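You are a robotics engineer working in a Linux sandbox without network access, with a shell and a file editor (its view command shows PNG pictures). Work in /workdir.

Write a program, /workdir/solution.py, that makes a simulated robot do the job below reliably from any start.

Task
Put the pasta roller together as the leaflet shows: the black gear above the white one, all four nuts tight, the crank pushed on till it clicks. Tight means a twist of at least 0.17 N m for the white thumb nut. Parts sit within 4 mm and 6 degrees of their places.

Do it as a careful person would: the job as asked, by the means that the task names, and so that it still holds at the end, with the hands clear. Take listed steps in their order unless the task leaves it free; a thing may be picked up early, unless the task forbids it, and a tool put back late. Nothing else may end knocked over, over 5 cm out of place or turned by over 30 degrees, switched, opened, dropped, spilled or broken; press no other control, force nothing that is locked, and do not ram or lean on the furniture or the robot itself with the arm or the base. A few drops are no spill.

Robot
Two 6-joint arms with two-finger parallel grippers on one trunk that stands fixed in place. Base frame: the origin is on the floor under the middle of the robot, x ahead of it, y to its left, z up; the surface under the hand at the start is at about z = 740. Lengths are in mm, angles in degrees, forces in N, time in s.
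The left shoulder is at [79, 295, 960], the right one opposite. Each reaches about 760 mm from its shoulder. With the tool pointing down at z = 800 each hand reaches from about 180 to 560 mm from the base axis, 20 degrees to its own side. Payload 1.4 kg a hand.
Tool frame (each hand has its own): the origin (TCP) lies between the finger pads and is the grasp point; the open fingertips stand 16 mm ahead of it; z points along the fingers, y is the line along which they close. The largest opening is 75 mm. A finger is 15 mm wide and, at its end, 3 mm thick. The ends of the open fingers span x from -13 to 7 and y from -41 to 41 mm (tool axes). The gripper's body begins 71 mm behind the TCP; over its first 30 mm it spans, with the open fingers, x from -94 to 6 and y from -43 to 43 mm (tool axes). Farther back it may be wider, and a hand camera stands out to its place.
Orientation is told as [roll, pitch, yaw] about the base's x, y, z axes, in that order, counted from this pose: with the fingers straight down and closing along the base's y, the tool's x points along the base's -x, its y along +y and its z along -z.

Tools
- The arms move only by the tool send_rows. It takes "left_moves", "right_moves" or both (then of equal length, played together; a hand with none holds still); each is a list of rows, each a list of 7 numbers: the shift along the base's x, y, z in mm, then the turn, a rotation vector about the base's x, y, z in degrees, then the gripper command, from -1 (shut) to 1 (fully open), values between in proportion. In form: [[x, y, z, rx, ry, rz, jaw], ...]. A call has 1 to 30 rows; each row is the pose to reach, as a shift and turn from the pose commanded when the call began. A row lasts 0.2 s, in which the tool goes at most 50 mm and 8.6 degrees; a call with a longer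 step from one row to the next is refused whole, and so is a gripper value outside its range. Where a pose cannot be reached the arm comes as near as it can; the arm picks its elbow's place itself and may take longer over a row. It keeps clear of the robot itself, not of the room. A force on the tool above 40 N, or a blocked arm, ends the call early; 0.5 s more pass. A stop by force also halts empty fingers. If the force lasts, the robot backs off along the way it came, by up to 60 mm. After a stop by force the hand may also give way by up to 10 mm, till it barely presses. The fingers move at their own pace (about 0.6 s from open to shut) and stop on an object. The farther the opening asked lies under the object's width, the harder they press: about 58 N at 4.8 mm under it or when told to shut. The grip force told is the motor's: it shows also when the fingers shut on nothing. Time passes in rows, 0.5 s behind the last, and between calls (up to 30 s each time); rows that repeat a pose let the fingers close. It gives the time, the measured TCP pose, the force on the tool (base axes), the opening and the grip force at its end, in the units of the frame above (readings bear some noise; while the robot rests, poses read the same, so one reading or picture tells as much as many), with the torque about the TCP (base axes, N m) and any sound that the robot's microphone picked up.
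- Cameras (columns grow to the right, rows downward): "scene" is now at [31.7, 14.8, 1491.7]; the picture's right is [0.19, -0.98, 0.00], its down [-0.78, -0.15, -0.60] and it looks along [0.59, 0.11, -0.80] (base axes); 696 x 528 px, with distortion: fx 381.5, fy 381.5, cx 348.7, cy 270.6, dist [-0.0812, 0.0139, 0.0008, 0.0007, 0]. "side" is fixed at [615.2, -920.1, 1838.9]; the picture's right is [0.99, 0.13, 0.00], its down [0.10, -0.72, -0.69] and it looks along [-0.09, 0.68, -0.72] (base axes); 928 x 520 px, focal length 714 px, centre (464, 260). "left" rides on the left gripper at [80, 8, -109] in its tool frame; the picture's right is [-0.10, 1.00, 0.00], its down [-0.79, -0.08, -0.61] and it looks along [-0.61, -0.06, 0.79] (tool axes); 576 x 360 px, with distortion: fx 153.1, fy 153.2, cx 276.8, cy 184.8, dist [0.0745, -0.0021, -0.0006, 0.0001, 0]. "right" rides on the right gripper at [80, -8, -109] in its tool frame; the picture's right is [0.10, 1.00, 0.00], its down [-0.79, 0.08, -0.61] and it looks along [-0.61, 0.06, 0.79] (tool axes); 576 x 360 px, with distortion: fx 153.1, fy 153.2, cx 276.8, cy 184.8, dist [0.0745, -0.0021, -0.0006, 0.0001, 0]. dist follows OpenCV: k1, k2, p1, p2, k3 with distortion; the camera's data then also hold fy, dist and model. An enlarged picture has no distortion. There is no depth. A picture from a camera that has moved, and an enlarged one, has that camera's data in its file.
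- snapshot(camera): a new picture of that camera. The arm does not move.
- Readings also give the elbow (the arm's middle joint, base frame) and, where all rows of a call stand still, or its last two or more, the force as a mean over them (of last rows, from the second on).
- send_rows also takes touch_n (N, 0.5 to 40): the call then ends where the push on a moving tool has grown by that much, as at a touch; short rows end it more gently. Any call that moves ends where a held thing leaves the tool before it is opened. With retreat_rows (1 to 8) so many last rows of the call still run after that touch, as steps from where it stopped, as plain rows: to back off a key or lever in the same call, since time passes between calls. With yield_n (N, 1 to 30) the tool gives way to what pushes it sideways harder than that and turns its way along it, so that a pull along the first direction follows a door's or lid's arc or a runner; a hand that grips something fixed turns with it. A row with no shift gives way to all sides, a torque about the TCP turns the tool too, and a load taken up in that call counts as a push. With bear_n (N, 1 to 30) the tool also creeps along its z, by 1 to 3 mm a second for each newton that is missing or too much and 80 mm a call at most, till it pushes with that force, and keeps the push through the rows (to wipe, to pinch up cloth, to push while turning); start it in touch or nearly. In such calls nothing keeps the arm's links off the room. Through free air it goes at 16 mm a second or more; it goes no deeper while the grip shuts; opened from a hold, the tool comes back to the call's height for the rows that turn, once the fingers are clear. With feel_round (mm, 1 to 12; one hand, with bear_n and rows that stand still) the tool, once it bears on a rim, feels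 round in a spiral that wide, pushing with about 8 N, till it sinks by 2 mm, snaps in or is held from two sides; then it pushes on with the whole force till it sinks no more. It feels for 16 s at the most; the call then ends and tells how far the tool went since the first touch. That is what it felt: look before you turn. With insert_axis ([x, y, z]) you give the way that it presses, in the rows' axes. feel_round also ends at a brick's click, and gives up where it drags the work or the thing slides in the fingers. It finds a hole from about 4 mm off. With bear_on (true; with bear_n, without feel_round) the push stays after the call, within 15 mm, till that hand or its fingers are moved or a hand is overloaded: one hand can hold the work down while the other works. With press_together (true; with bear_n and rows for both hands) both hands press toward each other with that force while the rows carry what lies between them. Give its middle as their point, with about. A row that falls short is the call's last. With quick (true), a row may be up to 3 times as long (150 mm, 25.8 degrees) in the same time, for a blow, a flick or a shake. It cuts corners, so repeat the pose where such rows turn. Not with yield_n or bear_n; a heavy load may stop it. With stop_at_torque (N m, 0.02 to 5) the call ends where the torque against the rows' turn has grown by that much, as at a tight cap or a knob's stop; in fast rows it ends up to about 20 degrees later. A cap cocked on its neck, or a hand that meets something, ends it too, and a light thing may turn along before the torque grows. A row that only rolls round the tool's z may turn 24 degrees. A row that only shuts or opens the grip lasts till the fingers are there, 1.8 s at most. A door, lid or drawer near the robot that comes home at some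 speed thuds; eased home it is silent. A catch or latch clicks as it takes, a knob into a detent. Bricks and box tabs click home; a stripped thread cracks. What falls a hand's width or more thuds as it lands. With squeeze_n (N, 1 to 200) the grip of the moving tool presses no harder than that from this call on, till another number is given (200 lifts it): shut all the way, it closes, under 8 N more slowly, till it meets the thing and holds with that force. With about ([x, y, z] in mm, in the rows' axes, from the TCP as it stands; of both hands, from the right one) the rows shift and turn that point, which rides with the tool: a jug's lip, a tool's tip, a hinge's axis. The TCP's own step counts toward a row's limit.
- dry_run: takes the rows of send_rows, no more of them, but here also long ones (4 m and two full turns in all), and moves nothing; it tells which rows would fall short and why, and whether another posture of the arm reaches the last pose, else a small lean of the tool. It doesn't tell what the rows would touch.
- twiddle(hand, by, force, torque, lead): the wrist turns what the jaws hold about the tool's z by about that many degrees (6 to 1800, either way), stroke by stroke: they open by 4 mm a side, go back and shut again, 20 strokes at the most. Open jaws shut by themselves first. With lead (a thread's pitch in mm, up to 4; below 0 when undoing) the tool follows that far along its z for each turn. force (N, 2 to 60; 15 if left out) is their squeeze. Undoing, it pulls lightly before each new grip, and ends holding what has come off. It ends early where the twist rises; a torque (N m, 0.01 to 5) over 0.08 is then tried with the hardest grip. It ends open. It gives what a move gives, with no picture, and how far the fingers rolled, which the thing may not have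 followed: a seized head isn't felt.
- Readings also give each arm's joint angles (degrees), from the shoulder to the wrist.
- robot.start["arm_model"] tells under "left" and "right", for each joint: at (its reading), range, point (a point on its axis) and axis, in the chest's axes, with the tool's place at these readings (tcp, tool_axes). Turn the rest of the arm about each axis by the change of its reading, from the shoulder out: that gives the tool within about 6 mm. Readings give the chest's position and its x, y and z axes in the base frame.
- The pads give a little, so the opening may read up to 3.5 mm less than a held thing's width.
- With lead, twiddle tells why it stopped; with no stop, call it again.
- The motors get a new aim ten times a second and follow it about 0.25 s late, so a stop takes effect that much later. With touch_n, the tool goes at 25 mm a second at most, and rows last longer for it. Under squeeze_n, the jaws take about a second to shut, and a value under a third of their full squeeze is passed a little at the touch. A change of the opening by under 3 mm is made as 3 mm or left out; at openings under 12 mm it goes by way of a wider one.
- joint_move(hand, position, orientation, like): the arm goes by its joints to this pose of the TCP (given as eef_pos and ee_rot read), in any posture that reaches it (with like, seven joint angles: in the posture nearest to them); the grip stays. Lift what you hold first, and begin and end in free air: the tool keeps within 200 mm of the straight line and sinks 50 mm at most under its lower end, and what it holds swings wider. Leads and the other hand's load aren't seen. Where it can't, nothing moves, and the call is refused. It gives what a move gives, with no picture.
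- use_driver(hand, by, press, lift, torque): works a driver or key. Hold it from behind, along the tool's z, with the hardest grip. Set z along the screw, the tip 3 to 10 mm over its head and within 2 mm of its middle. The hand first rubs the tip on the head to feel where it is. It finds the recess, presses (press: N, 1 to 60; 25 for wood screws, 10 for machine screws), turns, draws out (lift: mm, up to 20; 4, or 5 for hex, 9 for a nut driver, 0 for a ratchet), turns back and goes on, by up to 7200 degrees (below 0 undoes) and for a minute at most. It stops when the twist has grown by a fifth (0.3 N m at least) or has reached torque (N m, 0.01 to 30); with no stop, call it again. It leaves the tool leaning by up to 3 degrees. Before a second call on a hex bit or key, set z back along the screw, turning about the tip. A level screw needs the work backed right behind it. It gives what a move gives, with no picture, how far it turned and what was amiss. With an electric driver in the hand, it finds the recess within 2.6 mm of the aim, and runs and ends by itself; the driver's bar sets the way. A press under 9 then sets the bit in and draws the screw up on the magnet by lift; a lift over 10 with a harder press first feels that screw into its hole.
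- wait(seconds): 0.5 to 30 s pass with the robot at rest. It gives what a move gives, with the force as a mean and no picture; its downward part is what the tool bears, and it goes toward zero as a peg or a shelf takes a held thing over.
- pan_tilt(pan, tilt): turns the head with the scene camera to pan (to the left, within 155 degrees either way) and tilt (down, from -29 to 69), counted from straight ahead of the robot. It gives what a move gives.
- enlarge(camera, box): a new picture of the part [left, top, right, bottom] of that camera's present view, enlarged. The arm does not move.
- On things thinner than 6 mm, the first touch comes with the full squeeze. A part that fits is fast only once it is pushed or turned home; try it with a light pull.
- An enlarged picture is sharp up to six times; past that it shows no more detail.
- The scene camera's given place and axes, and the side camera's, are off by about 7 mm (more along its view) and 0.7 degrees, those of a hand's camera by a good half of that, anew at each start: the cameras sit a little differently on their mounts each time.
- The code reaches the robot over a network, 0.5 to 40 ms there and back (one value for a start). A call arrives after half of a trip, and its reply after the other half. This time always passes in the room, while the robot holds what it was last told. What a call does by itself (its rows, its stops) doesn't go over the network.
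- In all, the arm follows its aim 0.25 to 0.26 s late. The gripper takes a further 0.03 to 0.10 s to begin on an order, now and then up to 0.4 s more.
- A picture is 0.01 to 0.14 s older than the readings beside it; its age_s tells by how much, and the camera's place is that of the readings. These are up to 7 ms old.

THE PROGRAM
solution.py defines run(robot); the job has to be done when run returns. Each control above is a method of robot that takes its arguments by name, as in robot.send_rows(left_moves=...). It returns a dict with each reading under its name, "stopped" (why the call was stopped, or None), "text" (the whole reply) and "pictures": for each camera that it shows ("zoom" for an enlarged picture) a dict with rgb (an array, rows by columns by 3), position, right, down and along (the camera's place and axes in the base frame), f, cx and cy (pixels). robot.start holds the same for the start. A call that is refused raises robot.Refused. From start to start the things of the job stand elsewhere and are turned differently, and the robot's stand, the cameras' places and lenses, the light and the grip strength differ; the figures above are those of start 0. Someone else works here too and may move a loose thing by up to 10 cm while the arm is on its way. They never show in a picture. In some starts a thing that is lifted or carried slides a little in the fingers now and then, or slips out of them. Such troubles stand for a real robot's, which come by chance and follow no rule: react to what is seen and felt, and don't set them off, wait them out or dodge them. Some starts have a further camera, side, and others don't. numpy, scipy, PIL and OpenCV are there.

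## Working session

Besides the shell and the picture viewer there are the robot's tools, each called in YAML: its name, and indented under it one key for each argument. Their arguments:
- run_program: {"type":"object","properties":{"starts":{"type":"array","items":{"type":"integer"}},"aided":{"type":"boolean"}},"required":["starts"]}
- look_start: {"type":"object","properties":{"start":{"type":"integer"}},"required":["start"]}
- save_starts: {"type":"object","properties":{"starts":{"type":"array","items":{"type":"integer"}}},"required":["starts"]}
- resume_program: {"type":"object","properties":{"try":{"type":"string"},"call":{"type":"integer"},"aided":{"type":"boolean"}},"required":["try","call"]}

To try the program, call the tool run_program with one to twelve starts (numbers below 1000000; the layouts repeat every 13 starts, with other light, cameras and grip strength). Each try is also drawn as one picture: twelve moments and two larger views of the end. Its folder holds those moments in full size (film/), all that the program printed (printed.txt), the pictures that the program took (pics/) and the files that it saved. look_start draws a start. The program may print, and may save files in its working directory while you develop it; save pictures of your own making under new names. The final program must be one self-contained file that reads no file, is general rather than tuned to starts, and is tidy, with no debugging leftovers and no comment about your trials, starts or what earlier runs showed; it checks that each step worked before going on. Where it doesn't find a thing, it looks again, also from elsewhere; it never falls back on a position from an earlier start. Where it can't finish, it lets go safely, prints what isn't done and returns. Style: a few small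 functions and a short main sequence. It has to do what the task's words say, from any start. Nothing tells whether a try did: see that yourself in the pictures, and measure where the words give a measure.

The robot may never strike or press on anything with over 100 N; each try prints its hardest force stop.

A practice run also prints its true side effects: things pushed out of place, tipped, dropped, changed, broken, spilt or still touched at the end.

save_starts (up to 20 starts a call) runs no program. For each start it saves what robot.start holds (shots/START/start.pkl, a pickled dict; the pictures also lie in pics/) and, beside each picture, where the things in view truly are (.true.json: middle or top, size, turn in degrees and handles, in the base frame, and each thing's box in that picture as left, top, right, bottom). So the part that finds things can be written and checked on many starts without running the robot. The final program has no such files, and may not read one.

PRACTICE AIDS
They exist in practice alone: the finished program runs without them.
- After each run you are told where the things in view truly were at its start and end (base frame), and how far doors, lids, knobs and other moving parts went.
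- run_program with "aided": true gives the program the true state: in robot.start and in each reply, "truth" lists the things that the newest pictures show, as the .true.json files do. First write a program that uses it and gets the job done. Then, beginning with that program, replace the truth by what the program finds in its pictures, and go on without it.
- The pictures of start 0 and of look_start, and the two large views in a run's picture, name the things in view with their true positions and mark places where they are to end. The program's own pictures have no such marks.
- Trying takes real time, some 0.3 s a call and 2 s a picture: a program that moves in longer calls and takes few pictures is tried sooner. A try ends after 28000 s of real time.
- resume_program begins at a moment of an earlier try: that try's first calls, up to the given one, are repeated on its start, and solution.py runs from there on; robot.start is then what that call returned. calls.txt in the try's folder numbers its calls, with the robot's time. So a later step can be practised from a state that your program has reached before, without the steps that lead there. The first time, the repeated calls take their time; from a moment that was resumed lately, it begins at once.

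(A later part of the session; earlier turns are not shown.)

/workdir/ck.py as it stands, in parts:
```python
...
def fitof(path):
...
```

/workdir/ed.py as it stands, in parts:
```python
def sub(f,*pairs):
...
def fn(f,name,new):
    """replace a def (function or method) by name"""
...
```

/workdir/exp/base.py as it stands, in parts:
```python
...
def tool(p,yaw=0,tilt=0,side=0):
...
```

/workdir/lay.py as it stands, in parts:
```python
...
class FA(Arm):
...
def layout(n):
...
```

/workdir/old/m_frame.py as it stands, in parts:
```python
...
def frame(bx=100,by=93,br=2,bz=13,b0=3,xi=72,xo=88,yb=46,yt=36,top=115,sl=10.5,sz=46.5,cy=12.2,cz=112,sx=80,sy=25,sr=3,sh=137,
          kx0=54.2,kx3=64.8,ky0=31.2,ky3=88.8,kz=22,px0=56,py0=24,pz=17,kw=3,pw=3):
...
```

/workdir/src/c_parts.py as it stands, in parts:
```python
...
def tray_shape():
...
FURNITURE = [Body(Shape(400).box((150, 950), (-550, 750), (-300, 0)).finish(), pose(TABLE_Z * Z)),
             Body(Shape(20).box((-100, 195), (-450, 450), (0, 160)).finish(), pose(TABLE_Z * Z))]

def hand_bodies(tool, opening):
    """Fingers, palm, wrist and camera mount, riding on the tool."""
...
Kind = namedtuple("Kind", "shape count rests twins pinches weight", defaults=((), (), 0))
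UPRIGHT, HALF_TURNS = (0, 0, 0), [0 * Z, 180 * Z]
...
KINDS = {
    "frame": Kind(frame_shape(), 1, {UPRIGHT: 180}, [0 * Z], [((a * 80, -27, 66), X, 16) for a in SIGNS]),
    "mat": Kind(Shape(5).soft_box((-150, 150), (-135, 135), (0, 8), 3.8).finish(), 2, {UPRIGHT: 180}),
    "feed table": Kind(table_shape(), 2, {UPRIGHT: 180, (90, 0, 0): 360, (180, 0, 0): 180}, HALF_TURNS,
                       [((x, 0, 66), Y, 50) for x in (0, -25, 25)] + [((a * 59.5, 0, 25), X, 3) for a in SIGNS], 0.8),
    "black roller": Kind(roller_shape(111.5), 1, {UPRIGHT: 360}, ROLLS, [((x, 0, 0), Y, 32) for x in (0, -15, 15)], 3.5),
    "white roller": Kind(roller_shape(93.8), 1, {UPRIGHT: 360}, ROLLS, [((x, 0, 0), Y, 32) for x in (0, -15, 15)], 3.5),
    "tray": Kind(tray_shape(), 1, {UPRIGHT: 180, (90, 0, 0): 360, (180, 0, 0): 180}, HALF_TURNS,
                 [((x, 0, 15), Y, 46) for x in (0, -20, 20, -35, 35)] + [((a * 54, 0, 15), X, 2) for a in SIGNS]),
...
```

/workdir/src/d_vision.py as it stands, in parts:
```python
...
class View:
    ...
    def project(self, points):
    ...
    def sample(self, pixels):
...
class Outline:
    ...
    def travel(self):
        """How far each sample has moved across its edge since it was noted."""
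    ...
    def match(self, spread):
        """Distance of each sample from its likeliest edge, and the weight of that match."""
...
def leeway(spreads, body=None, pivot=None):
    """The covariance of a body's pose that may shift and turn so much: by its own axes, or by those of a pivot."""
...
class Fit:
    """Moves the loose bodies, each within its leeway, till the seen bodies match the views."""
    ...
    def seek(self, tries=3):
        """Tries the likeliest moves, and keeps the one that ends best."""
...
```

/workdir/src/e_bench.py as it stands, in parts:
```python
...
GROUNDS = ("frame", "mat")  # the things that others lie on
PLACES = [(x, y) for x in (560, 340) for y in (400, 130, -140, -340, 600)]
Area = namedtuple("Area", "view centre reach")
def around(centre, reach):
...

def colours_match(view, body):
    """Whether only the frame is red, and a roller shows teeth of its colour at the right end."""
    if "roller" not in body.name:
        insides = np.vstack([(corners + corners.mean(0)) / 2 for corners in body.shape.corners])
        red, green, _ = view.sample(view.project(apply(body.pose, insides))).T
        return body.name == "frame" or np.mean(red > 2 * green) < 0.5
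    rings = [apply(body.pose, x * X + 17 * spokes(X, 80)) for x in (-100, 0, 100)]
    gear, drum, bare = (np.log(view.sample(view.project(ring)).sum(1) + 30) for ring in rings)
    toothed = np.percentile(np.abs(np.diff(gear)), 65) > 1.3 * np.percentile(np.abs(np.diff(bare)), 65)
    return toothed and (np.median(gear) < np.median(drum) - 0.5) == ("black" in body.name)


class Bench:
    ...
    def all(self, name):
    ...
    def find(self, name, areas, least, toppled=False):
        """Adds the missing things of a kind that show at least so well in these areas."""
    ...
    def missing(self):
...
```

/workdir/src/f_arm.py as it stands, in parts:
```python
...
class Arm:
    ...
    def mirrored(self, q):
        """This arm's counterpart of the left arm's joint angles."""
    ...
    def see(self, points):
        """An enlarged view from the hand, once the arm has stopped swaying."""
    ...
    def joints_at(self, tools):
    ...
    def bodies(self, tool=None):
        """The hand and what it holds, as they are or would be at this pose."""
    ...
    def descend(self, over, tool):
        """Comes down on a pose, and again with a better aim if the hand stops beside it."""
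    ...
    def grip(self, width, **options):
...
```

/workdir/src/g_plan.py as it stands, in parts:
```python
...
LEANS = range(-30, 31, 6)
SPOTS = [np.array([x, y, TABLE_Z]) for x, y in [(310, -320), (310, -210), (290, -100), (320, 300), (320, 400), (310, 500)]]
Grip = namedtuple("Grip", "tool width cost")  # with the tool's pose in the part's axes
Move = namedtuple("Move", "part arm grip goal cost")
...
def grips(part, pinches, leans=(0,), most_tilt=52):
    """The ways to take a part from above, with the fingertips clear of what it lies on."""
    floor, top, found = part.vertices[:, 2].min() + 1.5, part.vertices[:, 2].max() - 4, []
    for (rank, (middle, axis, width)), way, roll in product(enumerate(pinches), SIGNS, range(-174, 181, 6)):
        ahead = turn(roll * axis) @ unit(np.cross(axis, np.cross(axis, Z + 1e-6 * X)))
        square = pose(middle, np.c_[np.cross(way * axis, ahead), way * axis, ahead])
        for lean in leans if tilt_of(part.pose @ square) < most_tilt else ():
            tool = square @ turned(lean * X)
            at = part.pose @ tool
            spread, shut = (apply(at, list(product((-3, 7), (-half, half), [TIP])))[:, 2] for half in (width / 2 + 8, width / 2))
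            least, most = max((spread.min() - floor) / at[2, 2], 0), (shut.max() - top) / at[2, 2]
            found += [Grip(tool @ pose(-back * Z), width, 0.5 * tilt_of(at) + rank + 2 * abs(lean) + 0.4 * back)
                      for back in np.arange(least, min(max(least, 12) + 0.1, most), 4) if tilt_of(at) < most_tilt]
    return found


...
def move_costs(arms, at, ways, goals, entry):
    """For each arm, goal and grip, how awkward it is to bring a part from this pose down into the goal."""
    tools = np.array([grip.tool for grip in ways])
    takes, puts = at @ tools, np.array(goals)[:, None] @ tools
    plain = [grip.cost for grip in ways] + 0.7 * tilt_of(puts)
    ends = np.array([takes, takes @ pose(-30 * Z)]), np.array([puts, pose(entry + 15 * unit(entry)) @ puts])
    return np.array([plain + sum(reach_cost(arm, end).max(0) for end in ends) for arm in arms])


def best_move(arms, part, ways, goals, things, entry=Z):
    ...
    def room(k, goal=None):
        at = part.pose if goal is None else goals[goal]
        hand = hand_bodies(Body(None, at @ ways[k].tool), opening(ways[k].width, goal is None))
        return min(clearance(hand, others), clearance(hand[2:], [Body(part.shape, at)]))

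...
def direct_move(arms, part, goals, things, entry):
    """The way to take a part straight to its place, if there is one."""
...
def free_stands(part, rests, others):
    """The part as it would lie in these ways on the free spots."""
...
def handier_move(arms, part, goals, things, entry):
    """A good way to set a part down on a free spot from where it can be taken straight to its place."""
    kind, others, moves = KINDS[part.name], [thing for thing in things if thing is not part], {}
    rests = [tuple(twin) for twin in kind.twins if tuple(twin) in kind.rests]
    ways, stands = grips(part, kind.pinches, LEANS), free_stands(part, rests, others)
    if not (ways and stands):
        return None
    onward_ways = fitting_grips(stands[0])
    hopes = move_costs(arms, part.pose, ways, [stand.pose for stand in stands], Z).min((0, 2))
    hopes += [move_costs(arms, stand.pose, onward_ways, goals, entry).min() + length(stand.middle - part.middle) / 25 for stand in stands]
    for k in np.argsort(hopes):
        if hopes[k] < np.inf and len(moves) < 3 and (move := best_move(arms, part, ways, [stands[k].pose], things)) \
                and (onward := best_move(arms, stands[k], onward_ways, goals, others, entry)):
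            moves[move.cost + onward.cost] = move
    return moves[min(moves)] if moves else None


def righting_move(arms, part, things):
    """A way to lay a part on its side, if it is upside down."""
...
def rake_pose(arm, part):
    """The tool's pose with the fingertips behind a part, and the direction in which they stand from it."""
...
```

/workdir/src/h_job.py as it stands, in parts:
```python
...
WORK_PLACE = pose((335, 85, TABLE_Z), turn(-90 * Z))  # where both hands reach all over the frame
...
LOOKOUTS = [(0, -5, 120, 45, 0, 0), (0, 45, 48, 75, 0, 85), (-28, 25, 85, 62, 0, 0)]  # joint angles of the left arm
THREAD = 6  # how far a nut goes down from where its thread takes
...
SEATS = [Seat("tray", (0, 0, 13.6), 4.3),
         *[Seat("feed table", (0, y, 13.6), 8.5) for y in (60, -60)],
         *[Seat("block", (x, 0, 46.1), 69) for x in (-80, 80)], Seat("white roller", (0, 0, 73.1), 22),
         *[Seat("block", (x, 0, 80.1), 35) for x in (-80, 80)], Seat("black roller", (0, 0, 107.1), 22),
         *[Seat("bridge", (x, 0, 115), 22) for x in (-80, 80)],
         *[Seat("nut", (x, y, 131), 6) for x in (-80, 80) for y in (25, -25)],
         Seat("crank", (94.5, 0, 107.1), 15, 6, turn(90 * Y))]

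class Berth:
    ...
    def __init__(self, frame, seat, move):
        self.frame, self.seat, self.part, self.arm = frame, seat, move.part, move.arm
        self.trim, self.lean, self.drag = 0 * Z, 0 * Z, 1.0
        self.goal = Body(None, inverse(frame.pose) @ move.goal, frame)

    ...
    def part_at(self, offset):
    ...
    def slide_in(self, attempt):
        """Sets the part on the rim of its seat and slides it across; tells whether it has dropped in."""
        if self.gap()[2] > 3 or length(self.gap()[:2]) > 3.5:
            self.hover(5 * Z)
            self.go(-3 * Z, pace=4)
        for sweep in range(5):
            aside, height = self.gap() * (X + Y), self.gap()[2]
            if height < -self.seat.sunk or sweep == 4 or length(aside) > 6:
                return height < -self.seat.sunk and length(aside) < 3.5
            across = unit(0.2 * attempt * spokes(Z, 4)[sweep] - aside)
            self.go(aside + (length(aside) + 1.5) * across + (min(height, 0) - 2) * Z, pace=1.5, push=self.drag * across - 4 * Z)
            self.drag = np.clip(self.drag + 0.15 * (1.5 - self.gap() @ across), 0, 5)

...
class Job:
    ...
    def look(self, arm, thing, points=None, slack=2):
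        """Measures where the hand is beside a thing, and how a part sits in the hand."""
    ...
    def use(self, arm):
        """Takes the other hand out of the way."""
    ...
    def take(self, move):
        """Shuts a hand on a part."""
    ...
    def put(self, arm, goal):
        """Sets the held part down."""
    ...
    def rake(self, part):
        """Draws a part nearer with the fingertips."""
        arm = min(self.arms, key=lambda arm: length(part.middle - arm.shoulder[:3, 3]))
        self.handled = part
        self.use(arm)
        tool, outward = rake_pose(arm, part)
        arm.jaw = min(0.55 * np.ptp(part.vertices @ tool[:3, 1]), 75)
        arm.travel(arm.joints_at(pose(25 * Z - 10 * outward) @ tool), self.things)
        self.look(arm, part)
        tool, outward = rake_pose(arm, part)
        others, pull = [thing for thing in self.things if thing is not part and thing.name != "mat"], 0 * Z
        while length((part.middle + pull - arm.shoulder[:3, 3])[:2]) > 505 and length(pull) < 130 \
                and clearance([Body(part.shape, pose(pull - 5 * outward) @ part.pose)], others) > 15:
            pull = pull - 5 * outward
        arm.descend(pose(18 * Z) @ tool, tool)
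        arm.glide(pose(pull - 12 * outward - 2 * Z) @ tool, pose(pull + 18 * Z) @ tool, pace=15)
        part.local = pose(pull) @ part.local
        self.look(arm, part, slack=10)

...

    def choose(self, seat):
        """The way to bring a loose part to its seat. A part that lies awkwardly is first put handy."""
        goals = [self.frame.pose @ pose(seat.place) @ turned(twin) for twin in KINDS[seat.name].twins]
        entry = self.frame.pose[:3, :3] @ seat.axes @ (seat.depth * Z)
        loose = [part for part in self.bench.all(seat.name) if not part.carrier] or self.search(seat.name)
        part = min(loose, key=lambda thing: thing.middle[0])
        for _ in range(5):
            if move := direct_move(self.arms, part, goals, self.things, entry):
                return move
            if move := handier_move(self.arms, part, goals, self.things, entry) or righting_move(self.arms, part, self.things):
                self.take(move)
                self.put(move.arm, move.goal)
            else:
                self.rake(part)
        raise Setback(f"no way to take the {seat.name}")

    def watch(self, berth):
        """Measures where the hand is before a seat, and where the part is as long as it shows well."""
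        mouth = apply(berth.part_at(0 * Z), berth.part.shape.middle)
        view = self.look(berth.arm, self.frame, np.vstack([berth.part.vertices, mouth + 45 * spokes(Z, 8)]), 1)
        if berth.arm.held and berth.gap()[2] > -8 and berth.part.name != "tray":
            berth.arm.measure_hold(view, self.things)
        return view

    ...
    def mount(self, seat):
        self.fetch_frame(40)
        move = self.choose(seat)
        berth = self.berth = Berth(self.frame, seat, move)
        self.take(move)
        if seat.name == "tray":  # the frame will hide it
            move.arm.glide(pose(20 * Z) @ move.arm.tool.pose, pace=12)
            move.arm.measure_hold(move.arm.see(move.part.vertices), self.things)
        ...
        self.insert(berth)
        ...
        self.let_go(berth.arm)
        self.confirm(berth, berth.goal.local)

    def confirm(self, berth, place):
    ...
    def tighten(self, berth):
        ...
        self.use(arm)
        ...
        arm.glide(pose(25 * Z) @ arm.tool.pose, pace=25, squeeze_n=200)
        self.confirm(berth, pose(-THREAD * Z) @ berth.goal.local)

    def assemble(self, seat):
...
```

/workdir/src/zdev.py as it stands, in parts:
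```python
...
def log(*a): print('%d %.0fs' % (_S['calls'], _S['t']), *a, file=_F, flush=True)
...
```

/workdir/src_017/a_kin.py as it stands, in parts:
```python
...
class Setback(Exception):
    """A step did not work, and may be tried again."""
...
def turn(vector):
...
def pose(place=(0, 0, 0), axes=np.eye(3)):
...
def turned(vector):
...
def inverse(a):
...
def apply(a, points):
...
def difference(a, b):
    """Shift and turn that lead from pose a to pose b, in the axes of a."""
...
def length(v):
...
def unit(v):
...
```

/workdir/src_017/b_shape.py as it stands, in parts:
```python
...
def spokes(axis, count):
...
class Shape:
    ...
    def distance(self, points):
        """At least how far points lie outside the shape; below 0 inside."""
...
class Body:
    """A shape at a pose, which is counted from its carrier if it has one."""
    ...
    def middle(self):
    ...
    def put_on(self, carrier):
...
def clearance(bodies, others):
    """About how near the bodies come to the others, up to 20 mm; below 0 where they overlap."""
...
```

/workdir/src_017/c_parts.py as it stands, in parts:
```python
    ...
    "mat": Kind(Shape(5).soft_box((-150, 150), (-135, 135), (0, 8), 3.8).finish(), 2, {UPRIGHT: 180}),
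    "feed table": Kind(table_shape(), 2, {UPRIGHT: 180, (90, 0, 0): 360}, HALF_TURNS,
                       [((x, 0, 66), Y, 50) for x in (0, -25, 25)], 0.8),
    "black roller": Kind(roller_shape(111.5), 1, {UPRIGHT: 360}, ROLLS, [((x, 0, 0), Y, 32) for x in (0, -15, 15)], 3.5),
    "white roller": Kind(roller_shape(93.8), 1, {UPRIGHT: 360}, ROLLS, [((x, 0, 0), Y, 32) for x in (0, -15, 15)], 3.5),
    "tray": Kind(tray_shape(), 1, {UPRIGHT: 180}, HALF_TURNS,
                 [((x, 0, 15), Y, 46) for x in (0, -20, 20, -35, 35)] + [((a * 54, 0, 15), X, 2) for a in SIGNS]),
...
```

View /workdir/pics/m.png

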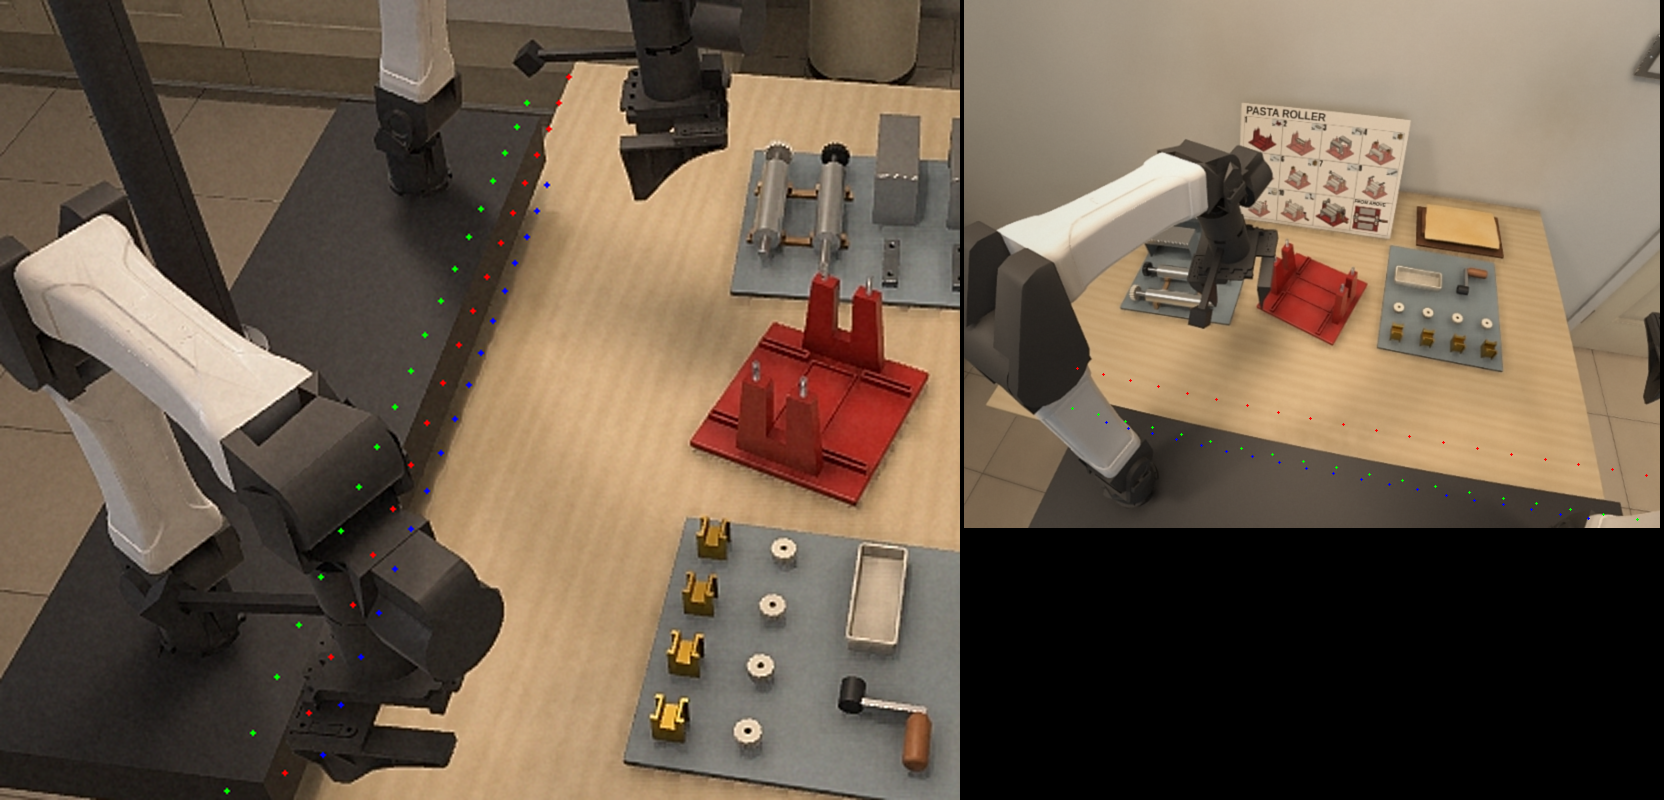

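```bash
cd /workdir
python - <<'E'
from ed import *
sub('c_parts.py','{UPRIGHT: 180, (90, 0, 0): 360, (180, 0, 0): 180}, HALF_TURNS,\n                       [((x, 0, 66)','{UPRIGHT: 180, (90, 0, 0): 360}, HALF_TURNS,\n                       [((x, 0, 66)',
 '"tray": Kind(tray_shape(), 1, {UPRIGHT: 180, (90, 0, 0): 360, (180, 0, 0): 180}','"tray": Kind(tray_shape(), 1, {UPRIGHT: 180}','(-100, 195), (-450, 450), (0, 160)','(-100, 178), (-450, 450), (0, 138)')
sub('g_plan.py','clearance(hand[2:], [Body(part.shape, at)])','clearance(hand if goal is None else hand[2:], [Body(part.shape, at)])',
'"tool width cost")  # with the tool\'s pose in the part\'s axes','"tool depth width cost")  # the tool\'s pose in the part\'s axes, and how far below the top it is',
'Grip(tool @ pose(-back * Z), width,','Grip(tool @ pose(-back * Z), max(top - at[2, 3] - back, 0), width,',
'np.array([takes, takes @ pose(-30 * Z)])','np.array([takes, takes @ [pose(-(30 + grip.depth) * Z) for grip in ways]])')
sub('h_job.py','(94.5, 0, 107.1)','(94.5, 0, 105.9)','return height < -self.seat.sunk and length(aside) < 3.5','return height < -self.seat.sunk and length(aside) < 5','0.2 * attempt','0.35 * attempt')
E
cat t_plan.py; time python t_plan.py 0 | cut -c1-220
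```

```text
from lay import *
arms=[FA("left",1),FA("right",-1)]
for n in map(int,sys.argv[1:]):
    T=layout(n); F=[t for t in T if t.name=='frame'][0]; F.local=WORK_PLACE; print('start',n)
    for seat in SEATS:
        goals=[F.pose@pose(seat.place)@turned(tw) for tw in KINDS[seat.name].twins]; t=time.time()
        p=min((x for x in T if x.name==seat.name and not x.carrier),key=lambda x:x.middle[0])
        for k in range(3):
            if m:=direct_move(arms,p,goals,T,F.pose[:3,:3]@seat.axes@(seat.depth*Z)): print(' ',seat.name,*show(m),'%.1fs'%(time.time()-t)); p.local=m.goal; p.put_on(F); break
            if m:=handier_move(arms,p,goals,T,F.pose[:3,:3]@seat.axes@(seat.depth*Z)): print('   stage',*show(m)); p.local=m.goal
            else:
                a=arms[int(p.middle[1]<0)]; tool,o=rake_pose(a,p); print('   rake',tilt_of(tool)); p.local=pose(-o*(length((p.middle-a.shoulder[:3,3])[:2])-505))@p.local
start 0
   stage right 2 [54. -3. 23.] [ 0.    0.41 -0.91] [ 13.  64.  56.  37.  -6. -14.] [ 290. -100.  740.] [ 34.  34. 113.  31.  24.  85.]
  tray left 46 [35.  0. 26.] [-0.  0. -1.] [-61.  54.  75.  51.  -0. -89.] [335.  85. 754.] [-39.  33. 111.  36.  -0. -51.] 4.0s
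   stage left 50 [25.  0. 66.] [-0.1   0.1  -0.99] [ 11.  64.  47.  63.   5. -99.] [310. 500. 740.] [ 23.  19. 127.  29.   7. -83.]
  feed table left 50 [-25.   0.  66.] [-0.  0. -1.] [ 35.  22. 120.  38.   0. -95.] [395.  85. 754.] [-35.  38.  92.  51.   0. -55.] 2.9s
   stage left 50 [25.  0. 66.] [-0.19  0.41 -0.89] [   9.   70.   40.   44.    8. -101.] [320. 300. 740.] [-11.  38. 102.  56.  21.  11.]
  feed table left 50 [-25.   0.  66.] [-0.  0. -1.] [  0.  16. 130.  34.  -0.   0.] [275.  85. 754.] [-47.  21. 119.  41.   0. -43.] 5.2s
   stage right 28 [ 0.  0. 22.] [-0.  0. -1.] [ -4.  39. 103.  38.   0. -88.] [ 290. -100.  740.] [ 49.  29. 123.  28.  -0.  71.]
  block left 23 [ 0.  0. 34.] [ 0.  0. -1.] [-66.  54.  74.  52.  -0. -84.] [335. 165. 786.] [-23.  26. 111.  43.  -0.  23.] 1.6s
  block right 23 [ 0.  0. 34.] [ 0.  0. -1.] [ 11.  47.  84.  48.  -0. -13.] [335.   5. 786.] [ 44.  44.  80.  56.  -0. -44.] 0.1s
  white roller left 32 [-15.   0.   1.] [ 0.1   0.   -0.99] [  16.   40.  100.   42.   -6. -104.] [335.  85. 813.] [-39.  27. 110.  39.  -5. -50.] 0.1s
  block right 23 [ 0.  2. 30.] [ 0.   -0.21 -0.98] [ 17.  65.  54.  72.   4. -19.] [335. 165. 820.] [ 67.  59.  49.  67. -11. 113.] 0.1s
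  block right 23 [ 0.  0. 30.] [ 0.  0. -1.] [ 26.  58.  65.  57.  -0. -28.] [335.   5. 820.] [ 44.  42.  76.  61.  -0. -44.] 0.0s
  black roller left 32 [0. 0. 1.] [-0.  0. -1.] [ 10.  52.  78.  50.   0. -98.] [335.  85. 847.] [-43.  29.  99.  52.   0. -47.] 0.0s
   stage left 18 [-1.  0. 19.] [ 0.1   0.   -0.99] [  0.  64.  55.  55.   0. -88.] [320. 400. 740.] [ 11.  22. 137.  16.   2. -71.]
  bridge left 18 [  0. -20.  18.] [ 0.  0. -1.] [ 26.  24. 134.  22.  -0.  94.] [335. 165. 855.] [-24.  17. 110.  53.  -0.  24.] 1.5s
   rake 38.00000000000001
  bridge left 18 [ 0. 20. 18.] [ 0.  0. -1.] [  3.  65.  53.  62.  -0. -91.] [335.   5. 855.] [-45.  36.  82.  62.  -0.  45.] 0.6s
   stage right 23.5 [ 0. -0. 22.] [-0.  0. -1.] [ 7. 52. 78. 50. -0. 81.] [ 290. -100.  740.] [ 49.  29. 123.  28.  -0.  71.]
  nut left 23.5 [ 0.  0. 22.] [ 0.  0. -1.] [-66.  55.  74.  51.  -0. -84.] [360. 165. 871.] [-17.  12. 111.  57.  -0. 107.] 1.1s
   stage right 23.5 [ 0. -0. 22.] [-0.  0. -1.] [15. 56. 71. 53. -0. 73.] [ 290. -100.  740.] [ 49.  29. 123.  28.  -0.  71.]
  nut left 23.5 [ 0.  0. 22.] [ 0.  0. -1.] [-66.  55.  74.  51.  -0. -84.] [310. 165. 871.] [-29.  15. 107.  57.  -0.  -1.] 0.9s
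  nut right 23.5 [ 0. -0. 22.] [-0.  0. -1.] [  13.   54.   74.   52.   -0. -105.] [360.   5. 871.] [ 40.  40.  70.  70.  -0. -70.] 0.1s
  nut right 23.5 [ 0. -0. 22.] [-0.  0. -1.] [  20.   59.   64.   57.   -0. -112.] [310.   5. 871.] [57. 28. 89. 62.  0. 93.] 0.1s
  crank right 7 [20. 20.  8.] [ 0.    0.41 -0.91] [ 6. 64. 55. 37. -3. -8.] [335. -10. 846.] [ 45.  24. 104.  34. -17. -43.] 0.1s
real	0m19.424s
user	0m17.996s
sys	0m1.407s
```

```bash
cd /workdir && python - <<'E'
from ed import *
sub('g_plan.py','''    rests = [tuple(twin) for twin in kind.twins if tuple(twin) in kind.rests]
    ways, stands = grips(part, kind.pinches, LEANS), free_stands(part, rests, others)
''','''    rest = max((twin for twin in kind.twins if tuple(twin) in kind.rests), key=lambda twin: turn(twin)[2] @ part.pose[2, :3])
    ways, stands = grips(part, kind.pinches, LEANS), free_stands(part, [rest], others)
''')
s=open('src/g_plan.py').read()
s+='''

def rake_pull(arm, part, outward, things):
    """The shift that brings a part within easy reach, as far as the way is free."""
    others, pull = [thing for thing in things if thing is not part and thing.name != "mat"], 0 * Z
    while length((part.middle + pull - arm.shoulder[:3, 3])[:2]) > 505 and length(pull) < 130 \\
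            and clearance([Body(part.shape, pose(pull - 5 * outward) @ part.pose)], others) > min(15, clearance([part], others) - 2):
        pull = pull - 5 * outward
    return pull
'''
open('src/g_plan.py','w').write(s)
s=open('src/h_job.py').read(); i=s.index('        others, pull = ['); j=s.index('        arm.descend(pose(18')
open('src/h_job.py','w').write(s[:i]+'        pull = rake_pull(arm, part, outward, self.things)\n'+s[j:])
E
cat > t_moved.py <<'E'
from lay import *
arms=[FA("left",1),FA("right",-1)]
n=int(sys.argv[1]); N=int(sys.argv[2]); only=sys.argv[3:]; rng=np.random.default_rng(n)
T=layout(n); F=[t for t in T if t.name=='frame'][0]; F.local=WORK_PLACE; mats=[t for t in T if t.name=='mat']
def one(p,goals,entry):
    if m:=direct_move(arms,p,goals,T,entry): return 'D',m.goal
    if m:=handier_move(arms,p,goals,T,entry) or righting_move(arms,p,T): return 'h',m.goal
    a=min(arms,key=lambda arm: length(p.middle - arm.shoulder[:3, 3]))
    try: tool,o=rake_pose(a,p)
    except Setback: return 'X',p.pose
    pull=rake_pull(a,p,o,T); c=clearance(hand_bodies(Body(None,tool),min(0.55 * np.ptp(p.vertices @ tool[:3, 1]), 75)),[t for t in T if t is not p and t.name!='mat'])
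    return 'c' if c<0 else 'r' if length(pull) else '0',pose(pull-5*o)@p.local
def on(p): return [np.mean(m.shape.distance(apply(inverse(m.pose),p.vertices*[1,1,0]+744*Z))<0) for m in mats]
for seat in SEATS:
    goals=[F.pose@pose(seat.place)@turned(tw) for tw in KINDS[seat.name].twins]; entry=F.pose[:3,:3]@seat.axes@(seat.depth*Z)
    p=min((x for x in T if x.name==seat.name and not x.carrier),key=lambda x:x.middle[0])
    for k in range(3):
        at=p.local; res=[]; was=sum(on(p))
        while len(res)<N and (not only or seat.name.split()[-1] in only):
            d=rng.uniform(25,100)*turn(rng.uniform(0,360)*Z)[0]; p.local=at; c=p.middle
            p.local=pose(c+d)@turned(rng.uniform(-10,10)*Z)@pose(-c)@at; now=sum(on(p))
            p.local=pose(8*(now-was)*Z)@p.local
            if 0<now<1 or p.middle[0]<190 or clearance([p],[t for t in T if t is not p and t.name!='mat'])<8: continue
            m=p.middle; s=''
            for j in range(5):
                r,p.local=one(p,goals,entry); s+=r
                if r in 'DX' or s[-2:]=='00': break
            res.append(s if s in('D','hD','rD','rhD') else '%s(%.0f,%.0f%s)'%(s,m[0],m[1],'' if now==was else ' off'))
        p.local=at
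        if res: print(seat.name,p.middle[:2].round(),*res,flush=True)
        r,p.local=one(p,goals,entry)
        if r=='D': p.put_on(F); break
E
export OMP_NUM_THREADS=1 OPENBLAS_NUM_THREADS=1; time (python t_moved.py 1 8 > o1.txt & python t_moved.py 5 8 > o2.txt; wait); cat o1.txt o2.txt
```

```text
tray [ 589. -107.] hD D hD hD D hD D D
tray [ 290. -100.] D D hD D D D D hD
feed table [580. 490.] hD D D D hD D hD D
feed table [668. 490.] hD X(734,544 off) hD X(764,517 off) hD X(744,542 off) hD hD
feed table [320. 300.] D D D D D D D D
block [427. -78.] D D hD hD hD D D D
block [ 431. -144.] D D D D D D D D
white roller [434. 436.] D D D D D D D D
block [ 435. -210.] D D hD D D D hD D
block [ 439. -275.] D D D D D D D D
black roller [504. 426.] D D D D D D D D
bridge [580. 355.] D D D hD D D cD(627,344) D
bridge [660. 355.] rD hD hD rD rD hD rD rD
bridge [555. 355.] D rD D D D rD D D
nut [494. -74.] hD hD hD hD hD hD hD D
nut [ 290. -100.] D D hD hD D D D D
nut [ 498. -140.] hD hD hD hD hD hD hD hD
nut [ 290. -100.] D hD hD D D hD D D
nut [ 502. -205.] D D D D D D D D
nut [ 506. -271.] D D D D D D D D
crank [ 619. -237.] D D D D D D D D
tray [ 599. -125.] hD hD hD hD hD hD hD hD
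tray [ 290. -100.] D D D D hD hD D D
feed table [588. 478.] hD hD hD D D D X(613,476) D
feed table [676. 474.] hD hD hD X(740,422 off) hD X(745,470 off) hD hD
feed table [320. 400.] D D D D D D D D
block [438. -90.] D hD D hD hD D D D
block [ 440. -156.] D D D D D D D D
white roller [440. 430.] D D D D hD D D D
block [ 442. -222.] D D hD hD D hD D D
block [ 443. -288.] D D D D D D D D
black roller [510. 417.] D D D D D D D D
bridge [582. 343.] rD D D hD hD hD D D
bridge [662. 340.] rD X(722,393 off) X(720,371 off) rD rD rD hD hD
bridge [557. 344.] D D D D D D D D
nut [505. -88.] hD hD hD hD hD hD hD hD
nut [ 290. -100.] hD hD hD hD D hD hD hD
nut [ 507. -154.] hD hD hD hD hD hD hD hD
nut [ 290. -100.] D D D D D hD D D
nut [ 509. -220.] D D D D D D D D
nut [ 510. -286.] D D D D hD D D D
crank [ 624. -256.] D D D D D D D D
real	4m55.168s
user	7m1.130s
sys	0m17.041s
```

```bash
cd /workdir && python - <<'E'
from ed import *
fn('h_job.py','confirm','''
    def inspect(self, berth, view, at):
        """Fits the free part to a view, beginning at this pose; gives how well it shows, and where."""
        part = Body(berth.part.shape, at, name=berth.part.name)
        others = [thing for thing in self.things if thing is not berth.part] + berth.arm.bodies()[:3]
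        fit = Fit([view], [part], {part: leeway([2, 2, 3, 3, 3, 3])}, others).seek()
        return fit.score() * (not looks_red(view, part)), part

    def confirm(self, berth, lower=0):
        """Looks whether a part that was let go sits in its seat."""
        view, place = self.watch(berth), pose(-lower * Z) @ berth.goal.local
        berth.part.carrier, berth.part.local = self.frame, place
        score, seen = self.inspect(berth, view, berth.part.pose)
        aside = length(np.cross(unit(seen.middle - view.camera.pose[:3, 3]), seen.middle - berth.part.middle))
        log('CONFIRM', seen.name, '%.2f' % score, int(10 * aside), difference(berth.part.pose, seen.pose))
        return score > 0.4 and aside < 3.2
''')
fn('h_job.py','search','''
    def search_seat(self, berth):
        """Looks whether a lost part lies in or on its seat."""
        self.use(berth.arm)
        berth.arm.travel(berth.arm.joints_at(berth.part_at(14 * Z) @ berth.grip.tool @ pose(-25 * Z)), self.things)
        view = self.watch(berth)
        poses = [berth.part_at(offset) for offset in (-berth.seat.depth * Z, 0 * Z, *8 * spokes(Z, 4))]
        score, seen = max((self.inspect(berth, view, at) for at in poses), key=lambda result: result[0])
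        if score > 0.55:
            self.things.append(seen)

    def search(self, seat):
        """Looks for a missing part with the hands' cameras: at its seat, and around the frame."""
        if self.berth and self.berth.seat is seat:
            self.search_seat(self.berth)
        for arm in self.arms:
            if seat.name in self.bench.missing():
                self.use(arm)
                arm.travel(arm.mirrored(LOOKOUTS[1]), self.things)
                self.look(arm, self.frame)
                places = apply(self.frame.pose, [(0, 130, 4), (-130 * arm.side, 100, 4), (-130 * arm.side, -20, 4)])
                self.bench.find(seat.name, [Area(arm.see(around(place, 70)), place, 80) for place in places], 0.55, True)
''')
fn('h_job.py','choose','''
    def choose(self, seat):
        """The way to bring a loose part to its seat. A part that lies awkwardly is first put handy."""
        if seat.name in self.bench.missing():
            self.search(seat)
        parts = sorted((part for part in self.bench.all(seat.name) if not part.carrier), key=lambda part: part.middle[0])
        if not parts:
            raise Setback(f"no {seat.name} to be seen")
        goals = [self.frame.pose @ pose(seat.place) @ turned(twin) for twin in KINDS[seat.name].twins]
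        entry = self.frame.pose[:3, :3] @ seat.axes @ (seat.depth * Z)
        for _ in range(5):
            if move := direct_move(self.arms, parts[0], goals, self.things, entry):
                return move
            moves = (handier_move(self.arms, part, goals, self.things, entry) or righting_move(self.arms, part, self.things)
                     for part in parts if clearance([part], parts[:1]) < 20)
            if move := next(filter(None, moves), None):
                self.take(move)
                self.put(move.arm, move.goal)
            else:
                self.rake(parts[0])
        raise Setback(f"no way to take the {seat.name}")
''')
sub('h_job.py','''        self.confirm(berth, berth.goal.local)
''','''        if seat.name != "crank" and not self.confirm(berth):
            berth.part.put_on(None)
            raise Setback(f"the {seat.name} does not sit in its place")
''','''        self.confirm(berth, pose(-THREAD * Z) @ berth.goal.local)
''','''        if not self.confirm(berth, THREAD):
            raise Setback("the nut is not down")
''','self.frame, self.seat, self.part, self.arm = frame, seat, move.part, move.arm','self.frame, self.seat, (self.part, self.arm, self.grip) = frame, seat, move[:3]',
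'np.vstack([berth.part.vertices, mouth','np.vstack([apply(berth.part.pose if berth.arm.held else berth.goal.pose, berth.part.shape.vertices), mouth')
sub('e_bench.py','''def colours_match(view, body):
    """Whether only the frame is red, and a roller shows teeth of its colour at the right end."""
    if "roller" not in body.name:
        insides = np.vstack([(corners + corners.mean(0)) / 2 for corners in body.shape.corners])
        red, green, _ = view.sample(view.project(apply(body.pose, insides))).T
        return body.name == "frame" or np.mean(red > 2 * green) < 0.5
''','''def looks_red(view, body):
    insides = np.vstack([(corners + corners.mean(0)) / 2 for corners in body.shape.corners])
    red, green, _ = view.sample(view.project(apply(body.pose, insides))).T
    return np.mean(red > 2 * green) > 0.5


def colours_match(view, body):
    """Whether only the frame is red, and a roller shows teeth of its colour at the right end."""
    if "roller" not in body.name:
        return body.name == "frame" or not looks_red(view, body)
''','for x in (560, 340) for y','for x in (590, 310) for y')
E
cat > t_conf.py <<'E'
from ck import *
import re
for d in sorted(glob.glob('runs/018_start*'))[int(sys.argv[1])::2]:
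    out=[]
    for l in open(d+'/log.txt'):
        m=re.match(r'(\d+) .*CONFIRM (.*) ([\d.]+) (\d+) \[',l)
        if m and m[2]!='crank':
            f=fitof(d+'/v/%s_%s.pkl'%(m[1],m[2].split()[-1])); p=f.seen[0]; v=f.views[0]; m0=p.middle; f.seek()
            ins=apply(p.pose,np.vstack([(c+c.mean(0))/2 for c in p.shape.corners])); r,g,_=v.sample(v.project(ins)).T
            out.append('%s %.1f %d'%(m[2][:2],length(np.cross(unit(m0-v.camera.pose[:3,3]),p.middle-m0)),100*np.mean(r>2*g)))
    print(d[-2:],' | '.join(out))
E
export OMP_NUM_THREADS=1 OPENBLAS_NUM_THREADS=1; python t_conf.py 0 > o1.txt & python t_conf.py 1; wait; cat o1.txt
```

```text
14 fe 0.9 16 | bl 0.3 62 | bl 0.4 50 | wh 0.6 0 | bl 0.3 3 | bl 0.4 33 | bl 0.7 0 | br 0.2 0 | nu 0.1 0 | nu 0.2 0 | nu 0.2 0 | nu 0.4 0 | nu 0.3 0
18 fe 0.3 12 | bl 0.4 78 | bl 0.4 46 | wh 0.6 0 | bl 1.0 23 | bl 1.4 23 | bl 0.5 0 | br 0.6 0 | br 0.2 0 | nu 0.4 0 | nu 0.4 0 | nu 0.5 0 | nu 0.4 0 | nu 0.3 0
21 tr 0.5 20 | fe 0.1 16 | bl 3.9 80 | bl 4.1 64 | wh 1.2 0 | bl 1.2 23 | bl 1.0 26 | bl 0.5 0 | br 0.8 0 | br 0.1 0 | nu 0.4 0 | nu 0.3 0 | nu 0.5 0 | nu 0.5 0 | nu 0.1 0
23 tr 0.9 25 | fe 0.2 16 | bl 0.2 3 | bl 0.9 71 | wh 0.2 0 | bl 0.1 8 | bl 1.3 23 | bl 2.5 0 | br 0.4 0 | br 0.5 0 | nu 0.3 0 | nu 0.4 0 | nu 0.1 0 | nu 0.4 0 | nu 0.3 0
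13 tr 0.9 22 | bl 4.4 78 | bl 2.5 85 | wh 0.5 0 | bl 0.1 42 | bl 1.1 25 | bl 1.0 0 | br 0.1 0 | nu 0.6 0 | nu 0.3 0 | nu 0.2 0 | nu 0.2 0 | nu 0.1 0
17 tr 0.8 21 | fe 1.7 4 | bl 0.3 12 | bl 4.3 69 | wh 0.7 0 | bl 0.3 14 | bl 0.2 25 | bl 2.2 0 | br 0.4 0 | br 0.4 0 | nu 0.6 0 | nu 0.0 0 | nu 0.5 0 | nu 0.5 0 | nu 0.2 0
19 tr 1.0 21 | fe 0.3 16 | bl 0.6 3 | bl 2.7 85 | wh 0.1 0 | bl 0.3 7 | bl 0.2 17 | bl 2.4 0 | br 1.1 0 | br 0.6 0 | nu 0.3 0 | nu 0.8 0 | nu 0.3 0 | nu 0.5 0 | nu 0.2 0
22 tr 0.7 24 | fe 0.2 12 | bl 0.3 5 | bl 4.2 82 | wh 1.0 0 | bl 0.1 44 | bl 1.0 23 | bl 0.2 0 | br 0.5 0 | br 0.1 0 | nu 0.4 0 | nu 0.3 0 | nu 0.4 0 | nu 0.5 0 | nu 0.3 0
```

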